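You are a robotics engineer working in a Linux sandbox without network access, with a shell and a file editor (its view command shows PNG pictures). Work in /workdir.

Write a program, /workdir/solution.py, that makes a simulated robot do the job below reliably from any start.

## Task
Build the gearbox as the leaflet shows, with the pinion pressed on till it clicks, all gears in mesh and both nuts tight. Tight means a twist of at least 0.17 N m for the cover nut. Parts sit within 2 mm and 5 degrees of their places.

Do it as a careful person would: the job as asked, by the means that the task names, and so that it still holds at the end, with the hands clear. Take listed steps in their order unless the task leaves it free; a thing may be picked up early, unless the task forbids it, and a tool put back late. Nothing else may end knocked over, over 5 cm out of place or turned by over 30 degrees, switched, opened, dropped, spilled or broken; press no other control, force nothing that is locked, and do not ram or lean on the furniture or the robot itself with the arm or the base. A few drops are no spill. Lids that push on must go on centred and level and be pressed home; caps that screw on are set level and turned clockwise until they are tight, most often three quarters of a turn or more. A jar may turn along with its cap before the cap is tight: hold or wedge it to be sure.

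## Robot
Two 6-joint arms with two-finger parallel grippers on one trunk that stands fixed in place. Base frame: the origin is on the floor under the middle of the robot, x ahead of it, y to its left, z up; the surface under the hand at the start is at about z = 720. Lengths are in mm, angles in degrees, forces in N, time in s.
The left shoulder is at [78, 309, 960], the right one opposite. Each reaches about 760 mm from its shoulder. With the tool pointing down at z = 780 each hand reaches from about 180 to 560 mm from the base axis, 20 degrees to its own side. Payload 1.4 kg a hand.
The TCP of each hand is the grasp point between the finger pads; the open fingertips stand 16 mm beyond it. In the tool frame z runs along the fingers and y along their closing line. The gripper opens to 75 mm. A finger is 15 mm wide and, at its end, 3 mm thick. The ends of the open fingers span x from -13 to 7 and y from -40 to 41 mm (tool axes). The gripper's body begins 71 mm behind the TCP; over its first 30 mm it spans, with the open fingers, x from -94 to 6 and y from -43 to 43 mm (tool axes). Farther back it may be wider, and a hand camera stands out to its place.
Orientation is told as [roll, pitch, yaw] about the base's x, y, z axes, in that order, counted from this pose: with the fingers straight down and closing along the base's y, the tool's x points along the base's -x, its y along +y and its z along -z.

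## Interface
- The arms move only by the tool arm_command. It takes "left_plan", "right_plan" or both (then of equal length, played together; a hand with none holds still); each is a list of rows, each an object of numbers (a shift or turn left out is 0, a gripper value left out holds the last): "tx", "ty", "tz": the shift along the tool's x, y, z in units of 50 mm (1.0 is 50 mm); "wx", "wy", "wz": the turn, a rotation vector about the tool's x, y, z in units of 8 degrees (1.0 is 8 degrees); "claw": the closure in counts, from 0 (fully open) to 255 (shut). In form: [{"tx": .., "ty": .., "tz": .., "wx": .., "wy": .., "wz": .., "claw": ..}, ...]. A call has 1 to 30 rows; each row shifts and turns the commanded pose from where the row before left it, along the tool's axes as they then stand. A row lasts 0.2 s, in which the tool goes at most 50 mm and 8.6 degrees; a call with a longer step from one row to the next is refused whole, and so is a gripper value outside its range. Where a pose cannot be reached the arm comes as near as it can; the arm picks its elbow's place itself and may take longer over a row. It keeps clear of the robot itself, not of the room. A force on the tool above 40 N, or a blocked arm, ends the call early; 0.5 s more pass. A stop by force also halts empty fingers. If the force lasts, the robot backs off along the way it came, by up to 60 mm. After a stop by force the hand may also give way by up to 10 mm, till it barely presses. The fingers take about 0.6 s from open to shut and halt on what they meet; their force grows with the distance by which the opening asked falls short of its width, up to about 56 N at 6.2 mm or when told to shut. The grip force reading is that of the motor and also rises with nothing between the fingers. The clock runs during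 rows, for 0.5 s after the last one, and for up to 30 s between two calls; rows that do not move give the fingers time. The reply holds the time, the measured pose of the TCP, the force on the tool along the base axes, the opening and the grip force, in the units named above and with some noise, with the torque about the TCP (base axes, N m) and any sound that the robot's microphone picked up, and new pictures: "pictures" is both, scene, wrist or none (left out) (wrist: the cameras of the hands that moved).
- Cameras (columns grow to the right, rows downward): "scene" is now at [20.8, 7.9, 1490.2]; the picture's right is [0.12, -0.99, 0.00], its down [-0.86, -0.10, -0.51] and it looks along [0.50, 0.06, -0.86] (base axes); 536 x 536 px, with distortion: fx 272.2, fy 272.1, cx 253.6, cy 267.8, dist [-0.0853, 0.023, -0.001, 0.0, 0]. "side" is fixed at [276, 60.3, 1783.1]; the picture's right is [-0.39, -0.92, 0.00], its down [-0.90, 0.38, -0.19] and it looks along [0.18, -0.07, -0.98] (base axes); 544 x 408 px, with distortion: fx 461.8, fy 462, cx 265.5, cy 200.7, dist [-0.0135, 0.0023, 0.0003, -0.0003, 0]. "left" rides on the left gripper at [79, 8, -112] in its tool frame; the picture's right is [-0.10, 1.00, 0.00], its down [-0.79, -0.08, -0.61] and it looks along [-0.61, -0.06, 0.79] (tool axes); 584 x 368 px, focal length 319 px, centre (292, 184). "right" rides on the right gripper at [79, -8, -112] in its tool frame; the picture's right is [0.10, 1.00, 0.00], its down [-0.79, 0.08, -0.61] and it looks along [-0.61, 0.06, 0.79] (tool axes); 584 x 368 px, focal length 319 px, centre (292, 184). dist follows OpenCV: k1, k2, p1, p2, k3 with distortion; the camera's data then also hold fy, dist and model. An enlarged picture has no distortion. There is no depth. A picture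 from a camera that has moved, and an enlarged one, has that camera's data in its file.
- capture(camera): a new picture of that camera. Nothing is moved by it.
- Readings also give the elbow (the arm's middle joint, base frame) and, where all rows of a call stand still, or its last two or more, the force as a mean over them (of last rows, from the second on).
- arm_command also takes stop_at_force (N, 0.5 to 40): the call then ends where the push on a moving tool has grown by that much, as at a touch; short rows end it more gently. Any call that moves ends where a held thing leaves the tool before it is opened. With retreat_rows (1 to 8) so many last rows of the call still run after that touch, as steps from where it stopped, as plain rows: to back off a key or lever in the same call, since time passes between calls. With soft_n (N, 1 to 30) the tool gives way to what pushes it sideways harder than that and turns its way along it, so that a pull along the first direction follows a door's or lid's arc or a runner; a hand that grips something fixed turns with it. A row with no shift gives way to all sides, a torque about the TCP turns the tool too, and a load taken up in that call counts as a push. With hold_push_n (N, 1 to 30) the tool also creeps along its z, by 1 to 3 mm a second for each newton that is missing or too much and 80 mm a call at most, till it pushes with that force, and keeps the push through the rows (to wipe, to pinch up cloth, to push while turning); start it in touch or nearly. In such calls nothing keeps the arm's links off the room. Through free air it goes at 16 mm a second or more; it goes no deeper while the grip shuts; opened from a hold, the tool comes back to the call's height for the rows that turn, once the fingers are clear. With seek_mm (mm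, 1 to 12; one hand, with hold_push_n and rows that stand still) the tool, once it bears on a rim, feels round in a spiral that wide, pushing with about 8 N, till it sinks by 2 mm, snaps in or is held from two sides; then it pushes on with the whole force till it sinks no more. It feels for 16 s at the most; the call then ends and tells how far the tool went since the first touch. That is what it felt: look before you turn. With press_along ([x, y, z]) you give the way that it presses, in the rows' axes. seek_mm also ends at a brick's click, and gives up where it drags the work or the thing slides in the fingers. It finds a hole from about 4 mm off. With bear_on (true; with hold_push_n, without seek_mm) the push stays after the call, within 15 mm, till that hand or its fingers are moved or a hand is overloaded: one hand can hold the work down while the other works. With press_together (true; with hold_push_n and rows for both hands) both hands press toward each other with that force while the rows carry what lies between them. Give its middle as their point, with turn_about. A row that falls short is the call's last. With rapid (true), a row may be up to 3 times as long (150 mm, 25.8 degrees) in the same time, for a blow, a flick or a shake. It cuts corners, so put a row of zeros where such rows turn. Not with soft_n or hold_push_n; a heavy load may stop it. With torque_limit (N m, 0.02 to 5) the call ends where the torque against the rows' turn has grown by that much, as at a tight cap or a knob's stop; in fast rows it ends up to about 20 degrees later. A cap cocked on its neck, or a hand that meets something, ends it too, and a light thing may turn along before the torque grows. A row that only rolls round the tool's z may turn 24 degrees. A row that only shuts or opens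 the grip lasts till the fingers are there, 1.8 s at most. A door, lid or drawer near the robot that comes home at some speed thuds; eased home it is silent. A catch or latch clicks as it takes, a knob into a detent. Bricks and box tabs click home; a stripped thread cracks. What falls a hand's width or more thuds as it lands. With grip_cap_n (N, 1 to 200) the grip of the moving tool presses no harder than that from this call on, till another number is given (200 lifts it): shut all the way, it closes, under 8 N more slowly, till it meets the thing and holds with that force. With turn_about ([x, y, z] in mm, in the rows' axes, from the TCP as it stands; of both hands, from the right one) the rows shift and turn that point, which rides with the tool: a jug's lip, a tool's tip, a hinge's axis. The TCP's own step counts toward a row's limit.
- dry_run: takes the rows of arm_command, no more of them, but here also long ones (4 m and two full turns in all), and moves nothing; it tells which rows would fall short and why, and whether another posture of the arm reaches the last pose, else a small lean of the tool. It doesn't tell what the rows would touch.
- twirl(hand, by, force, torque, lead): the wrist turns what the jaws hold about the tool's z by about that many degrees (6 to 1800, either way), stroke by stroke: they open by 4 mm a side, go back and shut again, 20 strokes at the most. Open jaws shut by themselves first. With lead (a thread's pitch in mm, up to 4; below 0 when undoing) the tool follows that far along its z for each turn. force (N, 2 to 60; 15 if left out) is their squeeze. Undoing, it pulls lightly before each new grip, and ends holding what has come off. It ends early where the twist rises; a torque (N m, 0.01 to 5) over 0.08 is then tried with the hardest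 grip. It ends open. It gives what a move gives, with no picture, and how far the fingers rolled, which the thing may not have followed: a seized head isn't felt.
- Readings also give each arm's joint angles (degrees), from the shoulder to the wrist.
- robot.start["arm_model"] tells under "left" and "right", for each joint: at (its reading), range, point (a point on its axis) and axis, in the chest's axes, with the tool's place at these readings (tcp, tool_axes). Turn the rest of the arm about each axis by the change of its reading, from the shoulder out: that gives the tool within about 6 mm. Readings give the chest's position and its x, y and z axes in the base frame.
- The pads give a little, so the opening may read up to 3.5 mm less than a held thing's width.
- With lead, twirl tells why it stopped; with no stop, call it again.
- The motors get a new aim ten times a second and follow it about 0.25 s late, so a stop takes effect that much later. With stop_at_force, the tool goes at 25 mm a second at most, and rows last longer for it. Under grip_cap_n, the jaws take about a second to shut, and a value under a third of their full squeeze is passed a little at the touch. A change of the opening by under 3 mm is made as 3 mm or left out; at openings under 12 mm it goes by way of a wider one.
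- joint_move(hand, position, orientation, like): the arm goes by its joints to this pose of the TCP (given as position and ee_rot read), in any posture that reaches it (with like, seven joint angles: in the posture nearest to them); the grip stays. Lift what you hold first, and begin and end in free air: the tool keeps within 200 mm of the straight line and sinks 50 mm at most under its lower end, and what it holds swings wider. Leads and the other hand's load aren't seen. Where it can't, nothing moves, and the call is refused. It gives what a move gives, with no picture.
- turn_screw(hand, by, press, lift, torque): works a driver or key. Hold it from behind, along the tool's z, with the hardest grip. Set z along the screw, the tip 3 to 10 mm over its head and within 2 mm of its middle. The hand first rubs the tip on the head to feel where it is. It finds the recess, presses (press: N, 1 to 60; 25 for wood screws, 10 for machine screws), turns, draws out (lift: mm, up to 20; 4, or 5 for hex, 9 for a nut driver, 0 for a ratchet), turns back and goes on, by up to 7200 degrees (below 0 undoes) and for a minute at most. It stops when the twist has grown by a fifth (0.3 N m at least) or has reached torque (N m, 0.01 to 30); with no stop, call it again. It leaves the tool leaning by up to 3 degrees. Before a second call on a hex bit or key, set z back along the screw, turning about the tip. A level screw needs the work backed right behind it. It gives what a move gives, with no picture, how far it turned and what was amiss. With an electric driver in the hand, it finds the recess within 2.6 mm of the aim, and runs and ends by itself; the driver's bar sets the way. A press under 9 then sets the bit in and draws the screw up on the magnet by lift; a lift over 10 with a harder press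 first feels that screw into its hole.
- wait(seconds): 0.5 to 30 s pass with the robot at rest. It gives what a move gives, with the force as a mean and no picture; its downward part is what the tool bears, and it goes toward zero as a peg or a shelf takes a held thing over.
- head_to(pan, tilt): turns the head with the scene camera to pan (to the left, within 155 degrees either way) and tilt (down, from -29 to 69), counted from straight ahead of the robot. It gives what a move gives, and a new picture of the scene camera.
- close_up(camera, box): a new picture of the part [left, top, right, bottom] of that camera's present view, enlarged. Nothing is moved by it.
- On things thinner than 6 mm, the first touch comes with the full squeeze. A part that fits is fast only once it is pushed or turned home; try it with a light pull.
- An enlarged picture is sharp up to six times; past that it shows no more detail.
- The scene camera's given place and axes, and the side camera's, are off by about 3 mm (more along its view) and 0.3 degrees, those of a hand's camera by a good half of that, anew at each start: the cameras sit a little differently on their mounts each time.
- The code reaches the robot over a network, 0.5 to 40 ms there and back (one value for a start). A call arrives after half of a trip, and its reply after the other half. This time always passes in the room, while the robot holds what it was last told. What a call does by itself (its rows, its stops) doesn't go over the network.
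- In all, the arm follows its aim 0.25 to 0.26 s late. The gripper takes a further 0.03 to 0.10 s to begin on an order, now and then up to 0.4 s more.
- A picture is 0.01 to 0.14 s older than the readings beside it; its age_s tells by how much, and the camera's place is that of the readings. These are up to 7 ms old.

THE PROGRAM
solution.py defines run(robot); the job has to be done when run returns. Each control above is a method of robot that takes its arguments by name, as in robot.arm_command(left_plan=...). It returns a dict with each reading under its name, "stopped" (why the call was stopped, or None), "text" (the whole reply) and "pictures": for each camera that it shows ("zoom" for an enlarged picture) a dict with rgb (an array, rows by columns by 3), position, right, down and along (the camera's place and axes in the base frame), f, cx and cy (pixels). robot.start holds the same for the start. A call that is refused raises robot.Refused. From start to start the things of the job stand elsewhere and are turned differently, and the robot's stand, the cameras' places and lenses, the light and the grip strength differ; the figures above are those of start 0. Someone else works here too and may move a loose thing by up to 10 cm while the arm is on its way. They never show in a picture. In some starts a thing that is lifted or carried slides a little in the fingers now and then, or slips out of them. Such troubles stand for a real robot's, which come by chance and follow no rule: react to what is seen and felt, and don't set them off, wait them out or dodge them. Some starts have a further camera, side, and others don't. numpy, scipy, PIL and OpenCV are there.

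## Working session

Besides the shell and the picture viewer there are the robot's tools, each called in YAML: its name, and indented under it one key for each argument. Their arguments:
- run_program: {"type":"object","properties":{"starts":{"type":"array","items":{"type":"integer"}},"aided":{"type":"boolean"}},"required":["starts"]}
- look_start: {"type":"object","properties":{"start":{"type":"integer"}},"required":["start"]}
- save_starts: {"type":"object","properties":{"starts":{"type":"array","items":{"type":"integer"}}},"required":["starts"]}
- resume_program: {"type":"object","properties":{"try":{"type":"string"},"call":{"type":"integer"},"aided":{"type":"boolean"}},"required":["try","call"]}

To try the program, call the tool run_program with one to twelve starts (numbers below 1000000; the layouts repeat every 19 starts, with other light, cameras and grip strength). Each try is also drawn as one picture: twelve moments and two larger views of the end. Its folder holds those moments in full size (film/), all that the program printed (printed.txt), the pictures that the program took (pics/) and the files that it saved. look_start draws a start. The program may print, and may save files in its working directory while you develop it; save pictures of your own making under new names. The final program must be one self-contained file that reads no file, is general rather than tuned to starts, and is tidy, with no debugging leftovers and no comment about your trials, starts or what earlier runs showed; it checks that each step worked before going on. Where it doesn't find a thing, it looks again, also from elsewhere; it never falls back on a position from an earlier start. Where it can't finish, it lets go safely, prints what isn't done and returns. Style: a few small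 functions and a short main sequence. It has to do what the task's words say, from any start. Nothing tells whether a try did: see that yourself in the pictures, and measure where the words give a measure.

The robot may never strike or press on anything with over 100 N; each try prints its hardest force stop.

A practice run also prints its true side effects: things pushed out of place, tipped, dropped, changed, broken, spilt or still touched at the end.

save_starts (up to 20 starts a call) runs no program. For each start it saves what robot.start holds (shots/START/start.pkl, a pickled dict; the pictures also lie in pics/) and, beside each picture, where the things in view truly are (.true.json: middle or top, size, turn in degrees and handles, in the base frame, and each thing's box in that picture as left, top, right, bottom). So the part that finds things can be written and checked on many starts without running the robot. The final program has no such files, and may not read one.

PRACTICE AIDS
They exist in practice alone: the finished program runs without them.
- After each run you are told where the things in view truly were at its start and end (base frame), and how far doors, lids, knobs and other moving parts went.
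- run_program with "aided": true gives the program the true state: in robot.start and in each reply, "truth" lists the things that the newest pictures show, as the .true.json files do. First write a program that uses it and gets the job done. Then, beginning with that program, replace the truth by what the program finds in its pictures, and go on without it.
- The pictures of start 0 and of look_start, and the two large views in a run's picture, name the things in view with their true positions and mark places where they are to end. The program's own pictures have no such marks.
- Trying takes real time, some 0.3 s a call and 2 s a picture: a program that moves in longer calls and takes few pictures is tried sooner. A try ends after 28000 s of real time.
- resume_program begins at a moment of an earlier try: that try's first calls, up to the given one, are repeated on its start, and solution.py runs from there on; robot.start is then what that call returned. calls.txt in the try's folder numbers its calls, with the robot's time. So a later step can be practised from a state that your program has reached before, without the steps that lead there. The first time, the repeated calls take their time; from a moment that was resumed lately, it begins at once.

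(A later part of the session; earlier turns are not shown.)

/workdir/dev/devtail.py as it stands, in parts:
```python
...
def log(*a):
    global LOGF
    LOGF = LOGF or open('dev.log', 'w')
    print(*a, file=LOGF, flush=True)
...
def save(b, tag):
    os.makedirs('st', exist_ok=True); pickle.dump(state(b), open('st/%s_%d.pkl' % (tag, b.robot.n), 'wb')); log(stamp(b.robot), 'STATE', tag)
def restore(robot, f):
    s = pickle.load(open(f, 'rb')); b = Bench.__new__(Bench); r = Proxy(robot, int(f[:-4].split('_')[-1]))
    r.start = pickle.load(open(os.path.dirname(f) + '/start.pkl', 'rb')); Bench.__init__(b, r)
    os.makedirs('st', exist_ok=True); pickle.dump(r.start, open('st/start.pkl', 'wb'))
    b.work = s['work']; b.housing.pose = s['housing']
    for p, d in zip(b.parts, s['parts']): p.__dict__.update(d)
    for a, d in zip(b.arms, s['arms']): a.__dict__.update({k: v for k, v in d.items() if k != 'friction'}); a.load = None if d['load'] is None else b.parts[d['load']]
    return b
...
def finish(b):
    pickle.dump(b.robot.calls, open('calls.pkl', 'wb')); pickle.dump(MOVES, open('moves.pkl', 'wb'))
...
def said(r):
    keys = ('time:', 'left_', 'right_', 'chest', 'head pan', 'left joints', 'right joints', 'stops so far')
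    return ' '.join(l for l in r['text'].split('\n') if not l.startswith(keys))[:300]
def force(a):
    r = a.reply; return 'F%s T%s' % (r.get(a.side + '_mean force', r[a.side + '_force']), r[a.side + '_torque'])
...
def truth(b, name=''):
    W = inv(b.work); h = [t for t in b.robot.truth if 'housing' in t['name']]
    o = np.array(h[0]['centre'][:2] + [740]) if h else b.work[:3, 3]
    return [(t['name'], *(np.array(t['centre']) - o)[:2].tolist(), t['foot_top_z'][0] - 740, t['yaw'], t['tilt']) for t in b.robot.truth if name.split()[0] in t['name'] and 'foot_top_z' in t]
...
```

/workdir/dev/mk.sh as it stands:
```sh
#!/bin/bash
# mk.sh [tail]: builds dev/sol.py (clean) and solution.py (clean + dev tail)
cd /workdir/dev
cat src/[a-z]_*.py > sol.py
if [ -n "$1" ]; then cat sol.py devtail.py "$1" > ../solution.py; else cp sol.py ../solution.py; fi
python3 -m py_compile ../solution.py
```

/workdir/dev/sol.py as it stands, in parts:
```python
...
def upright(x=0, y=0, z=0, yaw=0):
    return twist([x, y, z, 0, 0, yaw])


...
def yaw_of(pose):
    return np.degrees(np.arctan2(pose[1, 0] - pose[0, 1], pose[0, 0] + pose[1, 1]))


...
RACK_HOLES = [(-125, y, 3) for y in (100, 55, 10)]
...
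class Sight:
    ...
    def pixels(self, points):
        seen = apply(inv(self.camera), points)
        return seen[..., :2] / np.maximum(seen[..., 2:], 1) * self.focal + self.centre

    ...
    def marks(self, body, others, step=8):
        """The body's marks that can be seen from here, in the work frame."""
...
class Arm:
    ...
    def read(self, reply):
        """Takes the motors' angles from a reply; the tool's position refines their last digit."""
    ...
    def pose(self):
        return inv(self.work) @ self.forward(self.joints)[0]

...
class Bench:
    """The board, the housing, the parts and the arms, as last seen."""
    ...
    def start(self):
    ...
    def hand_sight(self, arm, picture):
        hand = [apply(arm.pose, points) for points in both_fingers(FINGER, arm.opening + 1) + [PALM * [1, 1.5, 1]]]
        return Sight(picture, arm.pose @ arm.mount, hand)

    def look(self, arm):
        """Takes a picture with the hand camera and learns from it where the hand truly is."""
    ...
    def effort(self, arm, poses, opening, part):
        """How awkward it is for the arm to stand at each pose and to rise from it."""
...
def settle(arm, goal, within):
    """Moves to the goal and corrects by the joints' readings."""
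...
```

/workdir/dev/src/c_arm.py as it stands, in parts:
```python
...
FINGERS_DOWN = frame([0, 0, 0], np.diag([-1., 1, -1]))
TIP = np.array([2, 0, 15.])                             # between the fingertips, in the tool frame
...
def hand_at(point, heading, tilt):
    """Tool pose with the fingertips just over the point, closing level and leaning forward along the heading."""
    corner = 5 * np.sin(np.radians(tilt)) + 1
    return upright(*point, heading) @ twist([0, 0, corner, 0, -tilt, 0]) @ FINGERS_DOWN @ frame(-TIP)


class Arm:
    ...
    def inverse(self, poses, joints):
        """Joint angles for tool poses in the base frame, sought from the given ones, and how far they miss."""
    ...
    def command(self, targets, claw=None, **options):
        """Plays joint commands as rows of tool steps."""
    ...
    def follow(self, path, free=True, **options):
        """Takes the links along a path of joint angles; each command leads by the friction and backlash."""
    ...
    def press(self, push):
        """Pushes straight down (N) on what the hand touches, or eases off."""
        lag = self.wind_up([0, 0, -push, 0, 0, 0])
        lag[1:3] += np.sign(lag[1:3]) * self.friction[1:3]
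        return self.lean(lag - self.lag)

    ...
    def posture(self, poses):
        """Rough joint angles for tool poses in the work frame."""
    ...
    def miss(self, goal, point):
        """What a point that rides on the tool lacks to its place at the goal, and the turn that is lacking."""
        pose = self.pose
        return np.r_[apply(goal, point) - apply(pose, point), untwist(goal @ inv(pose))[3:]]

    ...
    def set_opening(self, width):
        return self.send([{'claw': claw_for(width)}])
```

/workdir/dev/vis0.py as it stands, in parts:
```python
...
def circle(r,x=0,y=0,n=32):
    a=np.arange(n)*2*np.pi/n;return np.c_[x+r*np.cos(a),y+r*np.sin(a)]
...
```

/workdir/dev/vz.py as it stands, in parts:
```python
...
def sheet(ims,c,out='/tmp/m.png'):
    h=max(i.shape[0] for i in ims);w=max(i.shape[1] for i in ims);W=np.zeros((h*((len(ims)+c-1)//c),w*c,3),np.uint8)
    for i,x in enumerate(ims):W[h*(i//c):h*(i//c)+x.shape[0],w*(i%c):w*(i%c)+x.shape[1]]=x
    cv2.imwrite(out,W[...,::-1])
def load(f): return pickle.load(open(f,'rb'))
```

```bash
cd /workdir/runs/022_start12; grep -E "NUT|turned|STOP|slow|STATE|SETB|open 0" dev.log | cut -c1-200
```

```text
NUT 0.45664599480219453 5.08536431079844 ('cover nut', 0.0, 97.0, 86.0, -141.0, 0) miss [ 2.59 -2.05  1.4  -0.49 -0.4  -0.01]
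[394 582] open 0 -> 22.4 51.9 
   turned F[0.5, -0.5, -0.4] T[0.02, 0.05, 0.04]
NUT 0.44668334301939194 4.458470504009426 ('cover nut', 0.0, 97.0, 85.0, 58.0, 0) miss [ 0.99 -0.77  0.11 -0.3  -0.04  0.22]
[400 599] open 0 -> 22.4 51.9 
   turned F[1.5, -0.4, -0.1] T[0.02, 0.1, 0.03]
NUT 0.44168146098400834 4.1055866842591655 ('cover nut', -1.0, 97.0, 85.0, -99.0, 0) miss [ 0.39  1.2   1.03  0.15 -0.11  0.23]
[406 616] open 0 -> 22.4 51.8 
   turned F[0.9, -1.1, 0.0] T[0.05, 0.03, 0.04]
NUT 0.4468734667846094 3.622818933663936 ('cover nut', 0.0, 97.0, 84.0, 102.0, 0) miss [ 1.95 -0.45  1.12 -0.24 -0.5   0.08]
[414 636] open 0 -> 22.6 51.9 
   turned F[2.4, -1.9, 0.2] T[0.03, 0.14, 0.04]
NUT 0.45866961747726986 3.331476333545311 ('cover nut', 0.0, 97.0, 84.0, -57.0, 0) miss [ 1.65 -2.73  0.07 -0.51 -0.19  0.04]
[421 654] open 0 -> 22.4 51.7 
   turned F[1.4, -0.6, 1.5] T[0.06, 0.19, 0.0]
NUT 0.42457769061660466 2.7958544303055675 ('cover nut', 0.0, 97.0, 83.0, 144.0, 0) miss [ 5.1  -2.35  2.45 -0.54 -1.02  0.04]
[431 674] open 0 -> 22.6 52.1 
   turned F[1.4, 0.7, 1.0] T[-0.03, 0.04, 0.0]
NUT 0.4247170612277147 2.6590788375435324 ('cover nut', 0.0, 97.0, 83.0, -15.0, 0) miss [ 0.6  -1.26  1.59 -0.24  0.14  0.22]
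[438 694] open 0 -> 22.4 51.9 
   turned F[1.5, -1.3, 0.5] T[0.04, -0.02, 0.09]
NUT 0.41625613244235704 2.3733117970840567 ('cover nut', 0.0, 97.0, 83.0, -175.0, 0) miss [-1.76  2.15  0.16  0.26  0.69 -0.01]
[445 710] open 0 -> 22.8 52.2 
   turned F[3.4, -1.3, 0.0] T[0.02, 0.21, 0.05]
NUT 0.4055774000091268 2.0530002787738226 ('cover nut', 0.0, 97.0, 82.0, 26.0, 0) miss [ 0.49 -0.   -0.05 -0.36  0.38  0.1 ]
[451 728] open 0 -> 22.4 51.7 
   turned F[1.4, -1.1, 0.9] T[0.05, 0.06, 0.07]
NUT 0.40959477736473665 1.7830640042832329 ('cover nut', 1.0, 97.0, 82.0, -134.0, 0) miss [0.44 1.28 0.83 0.08 0.06 0.39]
[457 746] open 0 -> 22.6 52.7 
   turned F[1.9, -0.7, -0.1] T[0.1, 0.12, 0.02]
NUT 0.40066059186197484 1.2000613705191654 ('cover nut', 0.0, 97.0, 81.0, 65.0, 0) miss [-0.25  0.4  -0.73  0.19 -0.03  0.02]
[463 763] open 0 -> 22.4 52.0 
   turned F[3.0, -1.0, 0.3] T[0.09, 0.14, 0.03]
NUT 0.4423484145473764 0.8086948735647752 ('cover nut', 0.0, 97.0, 81.0, -95.0, 0) miss [ 0.61  1.24 -0.06  0.31 -0.2   0.52]
[469 779] open 0 -> 22.4 51.8 
   turned F[2.0, 0.3, -0.8] T[0.02, 0.07, 0.09]
NUT 0.44138584384935614 0.35182053526290247 ('cover nut', 0.0, 97.0, 80.0, 105.0, 0) miss [ 1.15 -0.25  0.93  0.14 -0.16  0.26]
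[475 794] open 0 -> 22.4 52.1 
[475 794] STATE nearly
slow 49.854101791060266 49.76384718624921 lag 0.41039876872379466 F[-1.7, 1.9, 0.4] T[0.0, -0.01, -0.05]
NUT ('cover nut', 0.0, 97.0, 80.0, 105.0, 0)
slow 44.854101791060266 44.72419442987318 lag -0.23602090862087266 F[1.3, -0.5, -3.1] T[-0.01, 0.07, 0.04]
slow 39.854101791060266 39.90820292692411 lag -0.44411991156646025 F[-1.8, 1.1, -0.5] T[0.05, 0.02, 0.01]
slow 34.854101791060266 35.0229640271339 lag -0.6383868171286622 F[-0.4, 1.0, -4.1] T[0.03, -0.05, 0.04]
slow 29.854101791060266 30.150554885105905 lag -0.5876013650624898 F[-1.6, 0.2, -0.2] T[0.24, 0.19, 0.07]
slow 24.854101791060266 25.068480936020897 lag -0.6338847171809334 F[-0.4, 1.4, 0.2] T[0.05, 0.04, 0.03]
NUT ('cover nut', 0.0, 97.0, 80.0, 81.0, 0)
slow 19.854101791060266 20.19514419779872 lag -0.7435363320535302 F[0.8, 0.0, -3.1] T[0.17, 0.06, 0.03]
slow 14.854101791060266 15.281473250776884 lag -0.8350303114325541 F[0.7, 0.8, -3.1] T[-0.01, 0.02, -0.02]
slow 9.854101791060266 10.119012592600331 lag -0.7006034133310166 F[1.1, -0.1, -4.0] T[0.07, 0.04, 0.07]
slow 4.854101791060266 5.15304263544289 lag -0.7486886762300955 F[0.5, -0.2, -3.2] T[0.05, 0.07, 0.09]
slow -0.14589820893973382 -0.011097498096458389 lag -0.574027187382331 F[-0.5, 0.7, -4.0] T[0.14, 0.06, 0.05]
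NUT ('cover nut', 0.0, 97.0, 80.0, 56.0, 0)
slow -5.145898208939734 -5.177359957291278 lag -0.3836468534353976 F[-1.4, 0.6, 0.0] T[0.15, 0.02, 0.06]
slow -10.145898208939734 -9.841885486972965 lag -0.6789928790974464 F[-0.3, 0.4, -3.4] T[0.0, 0.05, 0.05]
slow -15.145898208939734 -14.99947409784243 lag -0.558623353170999 F[-1.4, 1.5, -3.6] T[-0.01, -0.04, 0.06]
slow -20.145898208939734 -20.008869975933557 lag -0.535337229161934 F[-1.1, -0.1, -5.1] T[-0.03, 0.0, 0.09]
slow -25.145898208939734 -24.74468838645759 lag -0.795559979355946 F[-0.1, 2.0, -4.0] T[0.06, -0.04, 0.05]
NUT ('cover nut', 0.0, 96.0, 80.0, 31.0, 0)
slow -30.145898208939734 -30.142912242731754 lag -0.3558587941740724 F[2.2, -2.4, -4.0] T[0.29, -0.08, 0.06]
slow -35.145898208939734 -35.20450671248591 lag -0.3128079485338624 F[0.4, 0.7, -3.6] T[0.04, 0.03, 0.05]
slow -40.145898208939734 -40.27664322269314 lag -0.27405638165552126 F[1.3, -1.6, -3.1] T[0.16, -0.11, 0.03]
slow -45.145898208939734 -45.1217670142614 lag -0.43780509393987366 F[-0.6, 0.5, -4.1] T[0.04, -0.06, -0.02]
slow -50.145898208939734 -49.92587689172936 lag -0.6182509073704132 F[-0.6, 0.0, -2.3] T[0.15, -0.17, 0.07]
NUT ('cover nut', 0.0, 97.0, 80.0, 6.0, 0)
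slow -55.145898208939734 -54.968021928408135 lag -0.6039815435841192 F[0.3, 1.7, -3.1] T[-0.03, -0.07, 0.07]
slow -60.145898208939734 -60.18055030032479 lag -0.40191527284497397 F[0.0, 0.1, -3.1] T[0.01, -0.06, 0.01]
slow -65.14589820893974 -65.25062256996321 lag -0.3170445139451985 F[0.9, 1.3, -3.0] T[0.12, -0.22, 0.06]
slow -70.14589820893974 -69.91607763665608 lag -0.65360886120353 F[0.0, 0.6, -3.5] T[0.05, -0.1, 0.04]
slow -75.14589820893974 -74.7059214224943 lag -0.8116055659719805 F[0.5, -1.0, 0.4] T[0.04, -0.21, 0.06]
NUT ('cover nut', 0.0, 97.0, 80.0, -18.0, 0)
slow -80.14589820893974 -79.90803356900332 lag -0.5912364009660465 F[1.0, -1.3, 0.4] T[0.04, -0.21, 0.04]
slow -85.14589820893974 -84.94938478177991 lag -0.5892473755418806 F[1.5, -1.1, 0.6] T[0.09, -0.24, 0.05]
slow -90.14589820893974 -90.24242113637457 lag -0.31957627725652316 F[3.1, -0.5, 1.2] T[0.09, 0.18, 0.02]
slow -95.14589820893974 -95.17543527509028 lag -0.3593575506473883 F[-1.2, 0.6, -3.3] T[0.05, -0.14, 0.04]
slow -100.14589820893974 -100.2600568068589 lag -0.3361342439370105 F[1.1, 1.0, 0.2] T[0.01, -0.03, 0.07]
NUT ('cover nut', 0.0, 97.0, 80.0, -44.0, 0)
slow -105.14589820893974 -105.03221155249351 lag -0.6431867657761643 F[2.2, 0.1, -0.5] T[0.05, 0.11, 0.06]
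slow -110.14589820893974 -110.06288450509034 lag -0.5568589336664616 F[-2.1, 0.2, -4.0] T[0.03, -0.09, 0.06]
slow -115.14589820893974 -114.62428441660425 lag -0.8988941668171293 F[-0.2, -0.9, -2.6] T[0.12, 0.07, 0.03]
slow -120.14589820893974 -119.44789874251447 lag -1.0613553760721715 F[0.1, -0.9, -2.8] T[0.09, 0.12, 0.04]
```

```bash
cd /workdir/dev; cat > x6.py <<'E'
def run(robot):
    b = restore(robot, '/workdir/runs/022_start12/st/nearly_475.pkl'); a = b.arms[0]; p = b.parts[11]
    def at(h, z): return b.housing.pose @ p.seat @ hand_at([0, 0, z + 4], h, 10)
    def swing(h0, h1, z, **k):
        poses = np.array([at(h, z) for h in np.linspace(h0, h1, int(abs(h1 - h0) / 7) + 2)[1:]])
        return a.follow(a.inverse(a.work @ poses, a.posture(poses))[0], **k)
    def head(): return yaw_of(a.pose @ FINGERS_DOWN)
    try:
        z = 0; h0, h1 = 50, -100
        swing(head(), h1, z, free=False); log(force(a))
        a.press(0); a.set_opening(40); swing(h1, h0, z); s = b.look(a); log('NUT', truth(b, 'nut')[0])
        if norm(a.miss(at(h0, z), TIP)[:3]) > 2: settle(a, at(h0, z), 1.5)
        a.set_opening(0); save(b, 'last')
        h = head(); c = a.motors + a.lag
        for k in range(40):
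            h -= 3
            poses = np.array([at(h + 3, z), at(h, z)]); j = a.inverse(a.work @ poses, a.posture(poses))[0]
            a.command([a.motors + a.lag + j[1] - j[0]]); t = a.reply['left_torque'][2]
            log('slow', round(h, 1), round(head(), 1), 'lag', a.lag, force(a), said(a.reply))
            if k % 3 == 0 or t > .15: b.robot.capture(camera='left'); log('NUT', truth(b, 'nut')[0])
    except Setback as e:
        log('SETBACK', e); print(e)
    finally:
        finish(b)
E
./mk.sh x6.py
```

```text
(no output)
```

resume_program:
  try: "022_start12"
  call: 475
  aided: true

```text
start 12: the program ran to its end; ended at 847 s after 80 calls; force stops 0; side effects: gb nut is still touched; picture: runs/023_start12/film.png
truly, at the start (base frame, mm): gear axle middle [272.0, 90.0, 772.0], turned -90.0 degrees; gear axle middle [272.0, 45.0, 772.0], turned -90.0 degrees; gear axle middle [272.0, 0.0, 772.0], turned -90.0 degrees; white gear middle [372.0, -185.0, 748.0], turned -90.0 degrees; yellow gear middle [452.0, 245.0, 748.0], turned -90.0 degrees; red gear middle [367.0, 180.0, 748.0], turned -90.0 degrees; blue output gear middle [457.0, -265.0, 769.0], turned -90.0 degrees; cover pillar middle [352.0, 252.0, 760.0], turned -90.0 degrees; cover pillar middle [352.0, -272.0, 760.0], turned -90.0 degrees; bearing cover middle [262.0, -185.0, 752.0], turned -90.0 degrees; motor pinion middle [462.0, 160.0, 746.0], turned -90.0 degrees; cover nut middle [262.0, 245.0, 746.0], turned -90.0 degrees; cover nut middle [262.0, 185.0, 746.0], turned -90.0 degrees; motor spindle middle [397.0, 62.0, 779.0], turned to 0.0 degrees (shut 0.0, open 360.0); motor housing middle [397.0, -10.0, 784.0], turned -90.0 degrees; grey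 work board middle [357.0, -10.0, 739.0], turned -90.0 degrees
truly, at the end (base frame, mm): white gear middle [397.0, 32.0, 784.0], turned -61.0 degrees; yellow gear middle [397.0, 1.0, 791.0], turned -115.0 degrees; red gear middle [396.0, -33.0, 798.0], turned -113.0 degrees; blue output gear middle [397.0, -68.0, 808.0], turned -60.0 degrees; cover pillar middle [398.0, 87.0, 794.0], turned -110.0 degrees; bearing cover middle [397.0, -9.0, 820.0], turned -91.0 degrees; cover nut middle [398.0, 87.0, 826.0], turned -95.0 degrees; cover nut middle [262.0, 185.0, 746.0], turned -90.0 degrees; motor housing middle [397.0, -10.0, 784.0], turned -90.0 degrees; grey work board middle [357.0, -10.0, 739.0], turned -90.0 degrees; gearbox leaflet middle [738.0, -18.0, 853.0], turned -75.0 degrees
truly, parts that move: motor spindle turns from 0 (shut) to 360 (open) degrees: 0 at the start, 0 to 0 on the way, 0 at the end
```

```bash
cd /workdir/runs/023_start12; grep -E "NUT|turned|STOP|slow|STATE|SETB|open 0" dev.log | cut -c1-200; cat printed.txt; ls; ls pics | tail -3
```

```text
NUT ('cover nut', 0.0, 97.0, 80.0, -44.0, 0)
[481 808] open 0 -> 22.6 52.2 
[481 808] STATE last
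slow 47.6 48.4 lag [-0.27 -0.78  0.38  0.29  0.48 -0.46] F[2.1, -2.1, 0.2] T[0.11, 0.08, 0.01] 
NUT ('cover nut', 0.0, 97.0, 80.0, -46.0, 0)
slow 44.6 45.6 lag [-0.25 -0.76  0.35  0.27  0.46 -0.68] F[1.5, -2.0, 0.3] T[0.21, 0.19, 0.03] 
slow 41.6 42.7 lag [-0.23 -0.73  0.31  0.33  0.41 -0.68] F[1.7, -2.0, 0.4] T[0.19, 0.15, 0.04] 
slow 38.6 39.9 lag [-0.22 -0.73  0.32  0.28  0.45 -0.88] F[1.6, -2.5, -0.2] T[0.23, 0.11, 0.05] 
NUT ('cover nut', 0.0, 97.0, 80.0, -55.0, 0)
slow 35.6 36.6 lag [-0.21 -0.65  0.23  0.37  0.56 -0.57] F[1.8, -3.2, 0.1] T[0.18, 0.16, 0.08] 
slow 32.6 33.8 lag [-0.21 -0.65  0.19  0.39  0.51 -0.74] F[0.7, -1.7, -0.1] T[0.23, 0.11, 0.06] 
slow 29.6 31.2 lag [-0.11 -0.64  0.19  0.35  0.59 -1.02] F[1.1, -2.1, 0.5] T[0.26, 0.16, 0.13] 
NUT ('cover nut', 0.0, 97.0, 80.0, -63.0, 0)
slow 26.6 28.4 lag [-0.07 -0.68  0.15  0.42  0.62 -1.19] F[1.3, -1.9, -1.0] T[0.22, 0.14, 0.14] 
slow 23.6 25.5 lag [-0.1  -0.67  0.16  0.41  0.62 -1.25] F[0.3, -2.1, 0.2] T[0.02, 0.03, 0.14] 
slow 20.6 22.9 lag [-0.18 -0.67  0.14  0.35  0.49 -1.68] F[-0.3, -1.6, 0.4] T[-0.02, 0.05, 0.17] 
NUT ('cover nut', 0.0, 97.0, 80.0, -72.0, 0)
slow 17.6 19.9 lag [-0.21 -0.66  0.13  0.37  0.45 -1.72] F[0.8, -1.5, 0.4] T[0.11, 0.09, 0.23] 
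NUT ('cover nut', 0.0, 97.0, 80.0, -75.0, 0)
slow 14.6 17.2 lag [-0.17 -0.67  0.15  0.33  0.41 -1.96] F[0.5, -1.5, 1.1] T[-0.01, 0.05, 0.25] 
NUT ('cover nut', 0.0, 97.0, 80.0, -77.0, 0)
slow 11.6 14.5 lag [-0.19 -0.65  0.11  0.35  0.34 -2.28] F[0.0, -2.5, 0.0] T[-0.01, 0.07, 0.24] 
NUT ('cover nut', 0.0, 97.0, 80.0, -80.0, 0)
slow 8.6 11.4 lag [-0.16 -0.63  0.09  0.4   0.38 -2.2 ] F[-0.5, -2.2, 0.3] T[0.16, 0.05, 0.27] 
NUT ('cover nut', 0.0, 97.0, 80.0, -83.0, 0)
slow 5.6 8.7 lag [-0.15 -0.63  0.09  0.4   0.36 -2.4 ] F[0.3, -2.3, -0.2] T[0.22, 0.09, 0.31] 
NUT ('cover nut', 0.0, 98.0, 80.0, -86.0, 0)
slow 2.6 6.0 lag [-0.13 -0.62  0.07  0.4   0.43 -2.7 ] F[-0.5, -1.3, -0.1] T[0.1, 0.03, 0.31] 
NUT ('cover nut', 0.0, 97.0, 80.0, -88.0, 0)
slow -0.4 2.7 lag [-0.08 -0.6   0.06  0.53  0.51 -2.4 ] F[-0.2, -1.1, 0.2] T[0.21, 0.04, 0.3] 
NUT ('cover nut', 0.0, 97.0, 80.0, -88.0, 0)
slow -3.4 -0.8 lag [-0.08 -0.6   0.05  0.68  0.56 -1.88] F[0.1, -2.2, -0.2] T[0.06, 0.06, 0.26] 
NUT ('cover nut', 0.0, 98.0, 80.0, -88.0, 0)
slow -6.4 -3.8 lag [-0.07 -0.58  0.05  0.77  0.6  -1.86] F[-0.4, -2.0, 0.9] T[0.15, 0.0, 0.18] 
NUT ('cover nut', 0.0, 98.0, 80.0, -89.0, 0)
slow -9.4 -7.3 lag [-0.06 -0.58  0.03  0.95  0.57 -1.35] F[-0.6, -0.7, 0.7] T[0.13, -0.01, 0.2] 
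NUT ('cover nut', 0.0, 97.0, 80.0, -89.0, 0)
slow -12.4 -9.9 lag [ 0.01 -0.56  0.02  0.87  0.67 -1.71] F[-0.4, -0.4, -0.1] T[-0.01, 0.02, 0.18] 
NUT ('cover nut', 0.0, 97.0, 80.0, -89.0, 0)
slow -15.4 -12.3 lag [-0.01 -0.54  0.03  0.92  0.59 -2.28] F[0.1, -1.9, -0.6] T[0.07, 0.05, 0.27] 
NUT ('cover nut', 0.0, 97.0, 80.0, -89.0, 0)
slow -18.4 -14.7 lag [-0.1  -0.53  0.02  0.88  0.3  -2.94] F[0.0, -1.9, 0.5] T[0.08, 0.02, 0.37] 
NUT ('cover nut', 0.0, 97.0, 80.0, -89.0, 0)
slow -21.4 -17.7 lag [ 0.17 -0.55  0.02  0.9   0.51 -2.9 ] F[0.0, -2.6, 0.1] T[0.19, -0.06, 0.38] 
NUT ('cover nut', 0.0, 97.0, 80.0, -91.0, 0)
slow -24.4 -20.9 lag [-0.09 -0.58  0.05  0.87  0.3  -2.76] F[-0.4, -1.7, -0.6] T[0.12, -0.04, 0.34] 
NUT ('cover nut', 0.0, 97.0, 80.0, -91.0, 0)
slow -27.4 -24.2 lag [ 0.03 -0.57  0.06  0.83  0.59 -2.41] F[-0.7, -1.1, -0.1] T[0.01, 0.01, 0.29] 
NUT ('cover nut', 0.0, 97.0, 80.0, -91.0, 0)
slow -30.4 -27.6 lag [ 0.01 -0.57  0.06  0.8   0.79 -1.97] F[-1.2, -1.8, -0.1] T[-0.01, -0.01, 0.24] 
NUT ('cover nut', 0.0, 97.0, 80.0, -91.0, 0)
slow -33.4 -31.1 lag [-0.1  -0.54  0.05  0.77  0.59 -1.62] F[-0.3, -1.5, 0.0] T[0.14, -0.04, 0.2] 
NUT ('cover nut', 0.0, 97.0, 80.0, -92.0, 0)
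slow -36.4 -33.5 lag [-0.12 -0.48  0.    0.62  0.5  -2.18] F[-2.4, 0.1, 1.3] T[0.14, -0.07, 0.3] 
NUT ('cover nut', 0.0, 97.0, 80.0, -92.0, 0)
slow -39.4 -36.0 lag [-0.04 -0.48  0.    0.57  0.51 -2.64] F[-1.2, -1.3, -0.3] T[-0.03, -0.05, 0.31] 
NUT ('cover nut', 0.0, 97.0, 80.0, -92.0, 0)
slow -42.4 -38.5 lag [ 0.01 -0.49  0.04  0.57  0.49 -3.1 ] F[-0.4, -0.9, 0.1] T[-0.04, 0.1, 0.4] 
NUT ('cover nut', 0.0, 97.0, 80.0, -93.0, 0)
slow -45.4 -41.4 lag [ 0.02 -0.49  0.07  0.61  0.53 -3.17] F[0.2, -2.5, 0.0] T[0.17, -0.15, 0.46] 
NUT ('cover nut', 0.0, 97.0, 80.0, -93.0, 0)
slow -48.4 -44.7 lag [-0.05 -0.51  0.09  0.54  0.43 -2.93] F[0.0, -1.3, -0.1] T[0.0, -0.01, 0.36] 
NUT ('cover nut', 0.0, 97.0, 80.0, -94.0, 0)
slow -51.4 -48.3 lag [-0.05 -0.54  0.12  0.43  0.54 -2.39] F[-1.1, 0.0, -0.1] T[0.03, 0.05, 0.32] 
NUT ('cover nut', 0.0, 97.0, 80.0, -94.0, 0)
slow -54.4 -51.7 lag [-0.11 -0.58  0.14  0.53  0.35 -1.96] F[-0.3, -2.1, 0.7] T[0.09, -0.14, 0.25] 
NUT ('cover nut', 0.0, 97.0, 80.0, -94.0, 0)
slow -57.4 -55.2 lag [-0.05 -0.58  0.15  0.42  0.49 -1.44] F[-1.4, -0.8, 0.7] T[0.12, -0.18, 0.18] 
NUT ('cover nut', 1.0, 97.0, 80.0, -94.0, 0)
slow -60.4 -58.1 lag [-0.06 -0.58  0.18  0.27  0.44 -1.52] F[-0.4, -0.9, -0.6] T[0.0, -0.08, 0.15] 
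NUT ('cover nut', 0.0, 97.0, 80.0, -94.0, 0)
slow -63.4 -60.8 lag [-0.08 -0.57  0.17  0.28  0.3  -1.82] F[-0.5, 0.2, 0.0] T[0.01, -0.13, 0.21] 
NUT ('cover nut', 1.0, 97.0, 80.0, -95.0, 0)
slow -66.4 -63.5 lag [-0.1  -0.6   0.22  0.29  0.17 -2.21] F[0.0, -0.8, -0.1] T[-0.03, -0.08, 0.31] 
NUT ('cover nut', 1.0, 97.0, 80.0, -95.0, 0)
slow -69.4 -66.0 lag [-0.07 -0.62  0.24  0.31  0.13 -2.61] F[-1.0, 0.7, -0.7] T[0.01, -0.05, 0.37] 
NUT ('cover nut', 1.0, 97.0, 80.0, -95.0, 0)
calls.pkl
calls.txt
dev.log
film
film.png
lk
moves.pkl
ov
pics
printed.txt
solution.py
st
603_left.png
605_left.json
605_left.png
```

```bash
cd /workdir/dev; cat mont.py; cat vz.py; ls ../runs/022_start12/ov | head -30; ls ../runs/022_start12/pics | head; python3 - <<'E'
import pickle,numpy as np
s=pickle.load(open('/workdir/shots/0/start.pkl','rb'))
for k in ('left','right'): print(s['arm_model'][k]['range'])
E
grep -h "open 0" ../runs/*/dev.log | awk '{print $7}' | sort -n | uniq -c | awk '{printf "%s ", $2}'
```

```text
import sys
from PIL import Image, ImageDraw
def mont(files,out,c=2,scale=1.0,label=True):
    im=[Image.open(f).convert('RGB') for f in files]
    im=[x.resize((int(x.width*scale),int(x.height*scale)),Image.LANCZOS) for x in im]
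    w=max(x.width for x in im);rows=[im[i:i+c] for i in range(0,len(im),c)]
    H=[max(x.height for x in r) for r in rows]
    W=Image.new('RGB',(w*c,sum(H)));d=ImageDraw.Draw(W)
    for i,x in enumerate(im):
        p=(w*(i%c),sum(H[:i//c]));W.paste(x,p)
        if label:d.text((p[0]+3,p[1]+2),files[i].split('/')[-1][:-4],fill=(255,0,255))
    W.save(out)
if __name__=='__main__':
    mont(sys.argv[3:],'/tmp/m.png',int(sys.argv[1]),float(sys.argv[2]))
import numpy as np,cv2,pickle
def overlay(sight,markss,k=1.5,cols=((0,255,0),(255,0,255),(0,255,255),(255,255,0))):
    im=cv2.resize(np.uint8(sight.image),None,fx=k,fy=k,interpolation=cv2.INTER_CUBIC)
    for i,m in enumerate(markss):
        for u in sight.pixels(m[:,:3]):
            cv2.circle(im,tuple(np.int32(((u+.5)*k-.5)*8)),6,cols[i%len(cols)],-1,cv2.LINE_AA,3)
    return im
def sheet(ims,c,out='/tmp/m.png'):
    h=max(i.shape[0] for i in ims);w=max(i.shape[1] for i in ims);W=np.zeros((h*((len(ims)+c-1)//c),w*c,3),np.uint8)
    for i,x in enumerate(ims):W[h*(i//c):h*(i//c)+x.shape[0],w*(i%c):w*(i%c)+x.shape[1]]=x
    cv2.imwrite(out,W[...,::-1])
def load(f): return pickle.load(open(f,'rb'))
390.jpg
399.jpg
405.jpg
411.jpg
419.jpg
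426.jpg
436.jpg
443.jpg
450.jpg
456.jpg
462.jpg
468.jpg
474.jpg
427_left.json
427_left.png
432_left.json
432_left.png
442_left.json
442_left.png
448_left.json
448_left.png
455_left.json
455_left.png
[[-148.0, 173.0], [-88.0, 118.0], [0.0, 0.0], [2.0, 175.0], [-88.0, 88.0], [2.0, 178.0], [-118.0, 118.0]]
[[-148.0, 173.0], [-88.0, 118.0], [0.0, 0.0], [2.0, 175.0], [-88.0, 88.0], [2.0, 178.0], [-118.0, 118.0]]
40.3 51.5 51.7 51.8 51.9 52.0 52.1 52.2 52.4 52.5 52.6 52.7 52.9 53.0 53.2 
```

```bash
cd /workdir/dev; cat > lk.py <<'E'
"""offline access to the looks of a run"""
import pickle, os, numpy as np, cv2, types
src=open('/workdir/dev/sol.py').read(); exec(src, globals())
from vz import overlay, sheet
def bench_at(run, n, after=True):
    d='/workdir/runs/%s/'%run
    st, side, im, f, c, st2 = pickle.load(open(d+'lk/%03d.pkl'%n,'rb'))
    r=types.SimpleNamespace(start=pickle.load(open(d+'st/start.pkl','rb')))
    b=Bench(r); s=st2 if after else st
    b.work=s['work']; b.housing.pose=s['housing']
    for p,x in zip(b.parts,s['parts']): p.__dict__.update(x)
    for a,x in zip(b.arms,s['arms']): a.__dict__.update({k:v for k,v in x.items() if k!='friction'}); a.load=None if x['load'] is None else b.parts[x['load']]
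    a=[a for a in b.arms if a.side==side][0]
    pic=dict(rgb=im,f=f,cx=c[0]+.5,cy=c[1]+.5)
    return b,a,b.hand_sight(a,pic),pic
def crop(sight, markss, point, half=45, k=5):
    u=sight.pixels(np.array(point,float)); x,y=np.int32(u)-half; x=max(x,0); y=max(y,0)
    big=cv2.resize(np.uint8(sight.image[y:y+2*half,x:x+2*half]),None,fx=k,fy=k,interpolation=cv2.INTER_CUBIC)
    for i,m in enumerate(markss):
        for q in sight.pixels(m[:,:3]):
            cv2.circle(big,tuple(np.int32(((q-[x,y]+.5)*k-.5)*8)),10,((0,255,0),(255,0,255),(0,255,255))[i],-1,cv2.LINE_AA,3)
    return big
E
python3 - <<'E'
import sys; sys.path.insert(0,'/workdir/dev')
from lk import *
ims=[]
for n,z in ((399,5.6),(436,3.3),(474,.4)):
    b,a,s,_=bench_at('022_start12',n); p=b.parts[11]; p.pose=b.housing.pose@p.seat@upright(z=z)
    ims.append(crop(s,[s.marks(p,b.bodies)],p.pose[:3,3]+[0,0,6]))
import subprocess
print(subprocess.run("grep -B1 'refind axle' /workdir/runs/016_start12/dev.log | cut -c1-150 | head -60",shell=True,capture_output=True,text=True).stdout)
sheet(ims,3)
E
```

```text
[40 74] look l q0.87 sd0.18 corr [ 0.18 -0.2   1.8  -0.02 -0.07  0.01] tip [-123.89   99.89   76.14]
    refind axle q0.64 [-127.05  102.39    3.     -2.05]
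--
[42 75] look l q0.87 sd0.17 corr [ 0.56  0.19  0.35  0.07 -0.07  0.03] tip [-127.2   102.65   57.3 ]
    refind axle q0.31 [-126.62  103.61    3.     -2.09]
--
[51 104] look l q0.87 sd0.18 corr [ 0.45 -0.09  0.87  0.03  0.01 -0.03] tip [-123.3    98.52   77.13]
    refind axle q0.61 [-125.56  100.69    3.     -1.72]
--
[53 106] look l q0.87 sd0.16 corr [ 0.68 -0.24  0.51 -0.1  -0.07  0.1 ] tip [-125.19  101.38   55.71]
    refind axle q0.49 [-127.25  102.44    3.     -2.19]
--
[61 113] look l q0.87 sd0.16 corr [-0.01  0.14 -0.03  0.02  0.01 -0.  ] tip [-126.65  101.26   43.37]
    refind axle q0.73 [-125.2    99.15    3.     -1.99]
--
[77 134] look l q0.76 sd0.15 corr [-0.27  0.07 -2.72  0.14  0.19  0.03] tip [-1.32 43.26 88.49]
    refind axle q0.66 [-2.4  43.93 24.    2.84]
--
[82 141] look l q0.85 sd0.16 corr [ 0.44 -0.04  1.4  -0.03 -0.05  0.05] tip [-124.19   54.67   75.74]
    refind axle q0.34 [-125.88   57.97    3.      0.09]
--
[91 172] look l q0.84 sd0.15 corr [-0.06 -0.24  0.61 -0.01  0.1  -0.12] tip [-122.77   52.51   76.76]
    refind axle q0.37 [-128.59   60.4     3.      0.12]
--
[100 204] look l q0.85 sd0.16 corr [ 0.37 -0.1   0.68  0.03 -0.05  0.  ] tip [-123.57   54.15   76.95]
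    refind axle q0.51 [-126.94   57.66    3.      0.2 ]
--
[102 205] look l q0.85 sd0.15 corr [ 0.12 -0.36  0.23 -0.02 -0.01 -0.06] tip [-125.51   57.38   56.46]
    refind axle q0.44 [-124.6    58.36    3.      0.21]
--
[106 208] look l q0.84 sd0.14 corr [-0.04 -0.07  0.02 -0.13  0.02  0.02] tip [-126.46   58.18   42.42]
    refind axle q0.73 [-124.29   55.51    3.      0.18]
--
[122 230] look l q0.78 sd0.15 corr [-0.62 -0.31 -2.51  0.12  0.17  0.  ] tip [-2.34 12.34 86.47]
    refind axle q0.66 [-2.33 12.   24.   10.31]
--
[127 241] look r q0.90 sd0.15 corr [ 0.28 -0.21  0.51 -0.07 -0.19  0.08] tip [-123.46   10.99   71.05]
    refind axle q0.56 [-126.73    7.1     3.     -0.4 ]
--
[129 243] look r q0.89 sd0.15 corr [ 0.02 -0.14 -0.01 -0.    0.04 -0.02] tip [-126.09    7.35   58.4 ]
    refind axle q0.52 [-126.74    7.25    3.     -0.49]
--
[133 246] look r q0.89 sd0.13 corr [-0.23  0.06  0.34  0.02  0.04 -0.03] tip [-126.37    7.08   42.55]
    refind axle q0.97 [-124.58    9.54    3.     -0.58]
--
[149 266] look r q0.82 sd0.13 corr [-0.81 -0.43 -1.52 -0.15  0.24 -0.03] tip [ -1.88 -24.81  87.9 ]
    refind axle q0.57 [ -2.23 -25.86  24.   -15.18]
```

View /tmp/m.png

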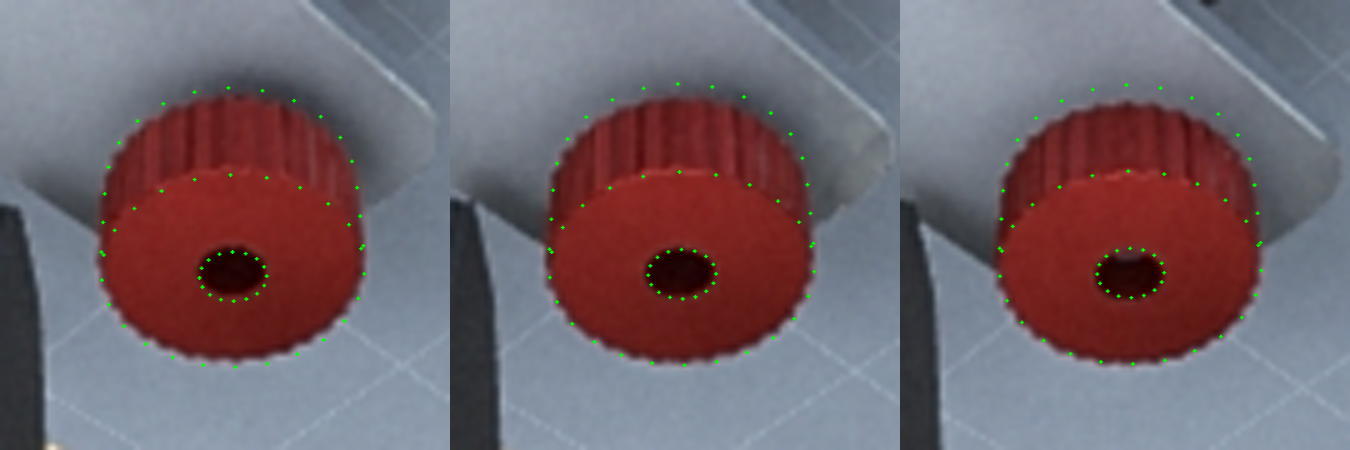

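```bash
cd /workdir/dev; python3 - <<'E'
import sys; sys.path.insert(0,'/workdir/dev')
from lk import *
ims=[]
for n,i in ((40,1),(42,1),(82,2),(102,2),(127,3),(129,3)):
    b,a,s,_=bench_at('016_start12',n); p=b.parts[i]; p.pose=upright(*RACK_HOLES[i-1])
    ims.append(crop(s,[s.marks(p,b.bodies)],p.pose[:3,3]+[0,0,36],half=55,k=4))
sheet(ims,3)
E
```

```text
(no output)
```

View /tmp/m.png

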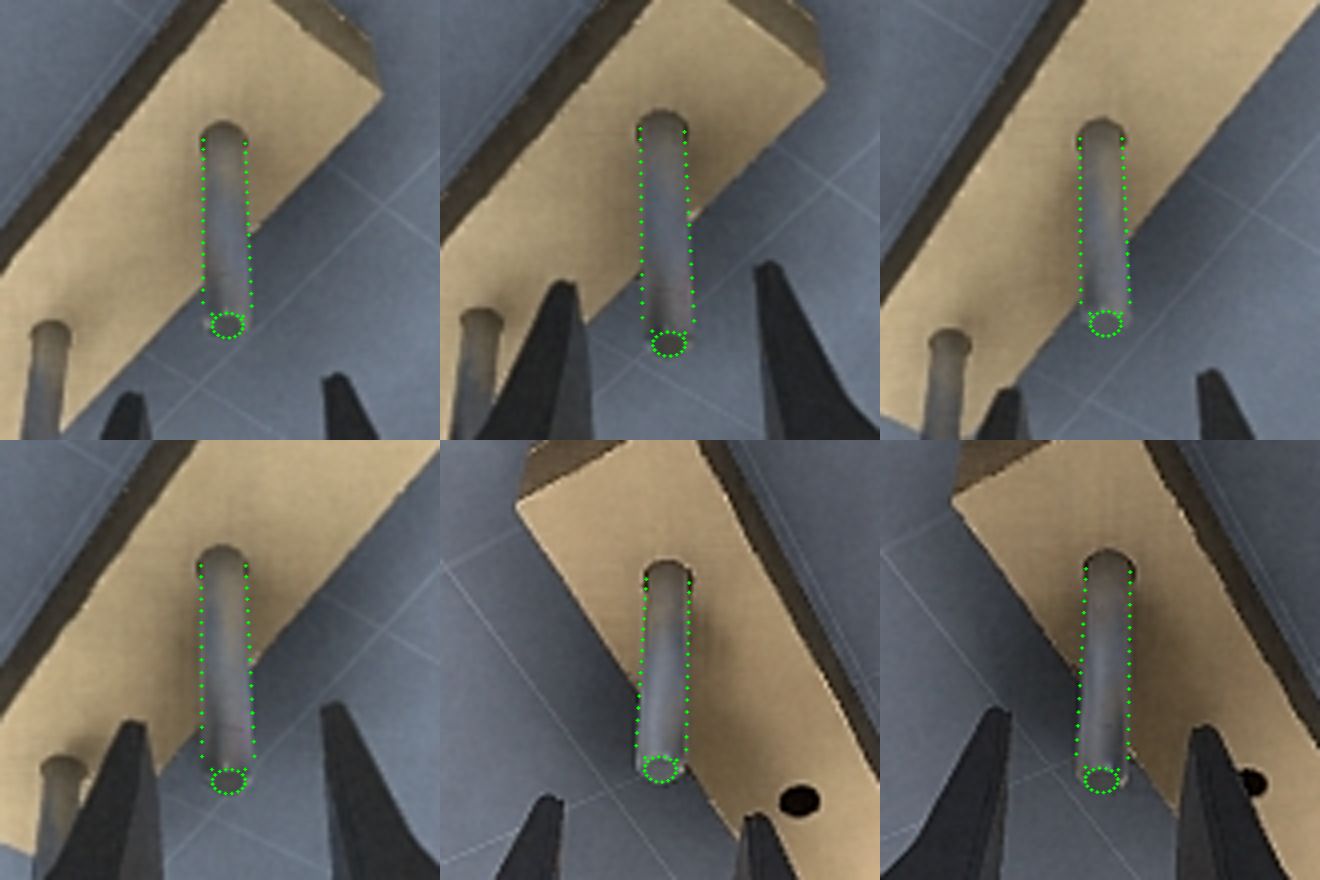

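```bash
cd /workdir/dev; ./mk.sh x6.py; cat u4.py; cat > u7.py <<'E'
import sys,json,time; sys.path.insert(0,'/workdir/dev')
from lk import *
def nominal(s, upto=0):
    st=pickle.load(open('/workdir/shots/%d/start.pkl'%s,'rb')); b=Bench(types.SimpleNamespace(start=st))
    tr=json.load(open('/workdir/shots/%d/pics/000_scene.true.json'%s)); tr=tr if isinstance(tr,list) else tr['things']
    h=[t for t in tr if 'housing' in t['name']][0]; b.work=upright(*h['centre'][:2],740)
    for a in b.arms: a.work=b.work
    pl=[(65,170),(-125,100),(-125,55),(-125,10),(-25,-175),(55,255),(-30,190),(60,-255),(-45,262),(-45,-262),(-135,-175),(-135,255),(-135,195)]
    for i,(p,x) in enumerate(zip(b.parts,pl)):
        p.pose=upright(*x,p.stand) if i>=upto else p.seat.copy(); p.placed=i<upto
    return b
if __name__=='__main__':
  for s in (0,3,5,18,1,7,12,2):
    b=nominal(s,13); print('start',s,b.work[:2,3])
    for p in b.parts[11:]:
        for a in b.arms:
            row=[]
            for tilt in (0,10,18,25,30,35,40):
                H=np.arange(-180,181,5); poses=np.array([p.seat@hand_at([0,0,4],h,tilt) for h in H])
                c=b.effort(a,poses,35,p); ok=c<3
                row.append('%d:%s'%(tilt,'%d..%d(%d)'%(H[ok].min(),H[ok].max(),5*ok.sum()-5) if ok.any() else '-'))
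            print('   ',p.seat[1,3],a.side[0],*row)
E
python3 u7.py
```

```text
from sol import *
from vz import *
import time,sys
np.set_printoptions(precision=1,suppress=True,linewidth=160)
class R: pass
POS=[(65,170),(-125,100),(-125,55),(-125,10),(-25,-175),(55,255),(-30,190),(60,-255),(-45,262),(-45,-262),(-135,-175),(-135,255),(-135,195)]
r=R();r.start=load('../shots/0/start.pkl')
for B in [(507,-10),(507,90),(457,-60),(357,-60),(357,140),(407,40)]:
    b=Bench(r);t=time.time();out=[]
    for a in b.arms:a.work=upright(B[0]+40,B[1],740)
    for p,x in zip(b.parts,POS):p.pose=upright(*x,p.stand)
    for p in b.parts:
        try:
            pl,c=b.plan(p);a=pl.arm;g=[p.pose@pl.take,p.seat@pl.put];el=[a.inverse(a.work@x,a.posture(x))[0][2] for x in g]
            out.append('%s %s t%d h%d/%d e%d/%d c%.1f g%.1f'%(p.name[:4],a.side[0],pl.tilt,*[round(yaw_of(x@FINGERS_DOWN)) for x in g],*el,c,b.gaps(g[1][None],p.width+7,p).min()))
        except Setback as e:out.append(str(e))
        p.pose=p.seat
    print(B,round(time.time()-t,1),' | '.join(out))
start 0 [547. -10.]
    97.0 l 0:- 10:- 18:-75..25(100) 25:-90..40(130) 30:-95..45(140) 35:-95..50(145) 40:-95..50(145)
    97.0 r 0:- 10:- 18:- 25:- 30:- 35:25..55(30) 40:5..70(65)
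    -99.0 l 0:- 10:- 18:- 25:- 30:- 35:- 40:-65..-15(50)
    -99.0 r 0:- 10:- 18:-40..85(125) 25:-50..95(145) 30:-55..95(150) 35:-55..95(150) 40:-55..100(155)
start 3 [547.  90.]
    97.0 l 0:-125..100(45) 10:-100..70(170) 18:-100..70(170) 25:-95..70(165) 30:-95..70(165) 35:-95..70(165) 40:-95..70(165)
    97.0 r 0:- 10:- 18:- 25:- 30:- 35:- 40:-
    -99.0 l 0:- 10:- 18:- 25:-50..-15(35) 30:-75..10(85) 35:-85..20(105) 40:-90..25(115)
    -99.0 r 0:- 10:- 18:- 25:0..65(65) 30:-15..80(95) 35:-25..85(110) 40:-30..90(120)
start 5 [547. -10.]
    97.0 l 0:- 10:- 18:-75..25(100) 25:-90..40(130) 30:-95..45(140) 35:-95..50(145) 40:-95..50(145)
    97.0 r 0:- 10:- 18:- 25:- 30:- 35:25..50(25) 40:5..70(65)
    -99.0 l 0:- 10:- 18:- 25:- 30:- 35:- 40:-65..-15(50)
    -99.0 r 0:- 10:- 18:-40..85(125) 25:-50..95(145) 30:-55..95(150) 35:-55..95(150) 40:-55..95(150)
start 18 [547.  40.]
    97.0 l 0:90..95(5) 10:- 18:-95..55(150) 25:-95..60(155) 30:-95..60(155) 35:-95..60(155) 40:-95..60(155)
    97.0 r 0:- 10:- 18:- 25:- 30:- 35:- 40:-
    -99.0 l 0:- 10:- 18:- 25:- 30:- 35:-70..-5(65) 40:-80..5(85)
    -99.0 r 0:- 10:- 18:0..50(50) 25:-30..85(115) 30:-35..90(125) 35:-40..95(135) 40:-45..95(140)
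start 1 [497.  90.]
    97.0 l 0:-130..100(230) 10:-125..95(220) 18:-120..90(210) 25:-115..90(205) 30:-110..85(195) 35:-110..80(190) 40:-105..75(180)
    97.0 r 0:- 10:- 18:- 25:- 30:- 35:- 40:-
    -99.0 l 0:- 10:- 18:-80..10(90) 25:-100..30(130) 30:-105..35(140) 35:-105..35(140) 40:-105..35(140)
    -99.0 r 0:- 10:- 18:-25..95(120) 25:-35..105(140) 30:-40..105(145) 35:-40..110(150) 40:-40..110(150)
start 7 [497. -60.]
    97.0 l 0:-145..80(20) 10:-65..5(70) 18:-110..45(155) 25:-110..50(160) 30:-110..50(160) 35:-110..50(160) 40:-110..50(160)
    97.0 r 0:- 10:- 18:- 25:-10..85(95) 30:-20..95(115) 35:-25..100(125) 40:-30..105(135)
    -99.0 l 0:- 10:- 18:- 25:- 30:- 35:- 40:-70..-20(50)
    -99.0 r 0:-95..130(175) 10:-90..130(220) 18:-90..125(215) 25:-80..120(200) 30:-80..115(195) 35:-75..110(185) 40:-70..105(175)
start 12 [397. -10.]
    97.0 l 0:-145..80(225) 10:-140..80(220) 18:-140..75(215) 25:-135..70(205) 30:-130..65(195) 35:-130..65(195) 40:-125..60(185)
    97.0 r 0:- 10:- 18:-25..125(150) 25:-30..125(155) 30:-30..125(155) 35:-30..130(160) 40:-30..125(155)
    -99.0 l 0:- 10:- 18:-105..5(110) 25:-120..15(135) 30:-120..20(140) 35:-125..20(145) 40:-125..25(150)
    -99.0 r 0:-85..145(230) 10:-80..140(220) 18:-75..135(210) 25:-70..130(200) 30:-70..130(200) 35:-65..125(190) 40:-65..120(185)
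start 2 [397. -60.]
    97.0 l 0:-150..75(225) 10:-150..70(220) 18:-145..70(215) 25:-140..65(205) 30:-135..60(195) 35:-135..60(195) 40:-130..55(185)
    97.0 r 0:-70..160(115) 10:-65..155(220) 18:-55..145(200) 25:-50..140(190) 30:-45..135(180) 35:-45..135(180) 40:-40..130(170)
    -99.0 l 0:- 10:- 18:- 25:-85..-25(60) 30:-100..-5(95) 35:-110..0(110) 40:-115..5(120)
    -99.0 r 0:-95..140(235) 10:-90..135(225) 18:-85..130(215) 25:-80..125(205) 30:-75..120(195) 35:-70..120(190) 40:-70..115(185)
```

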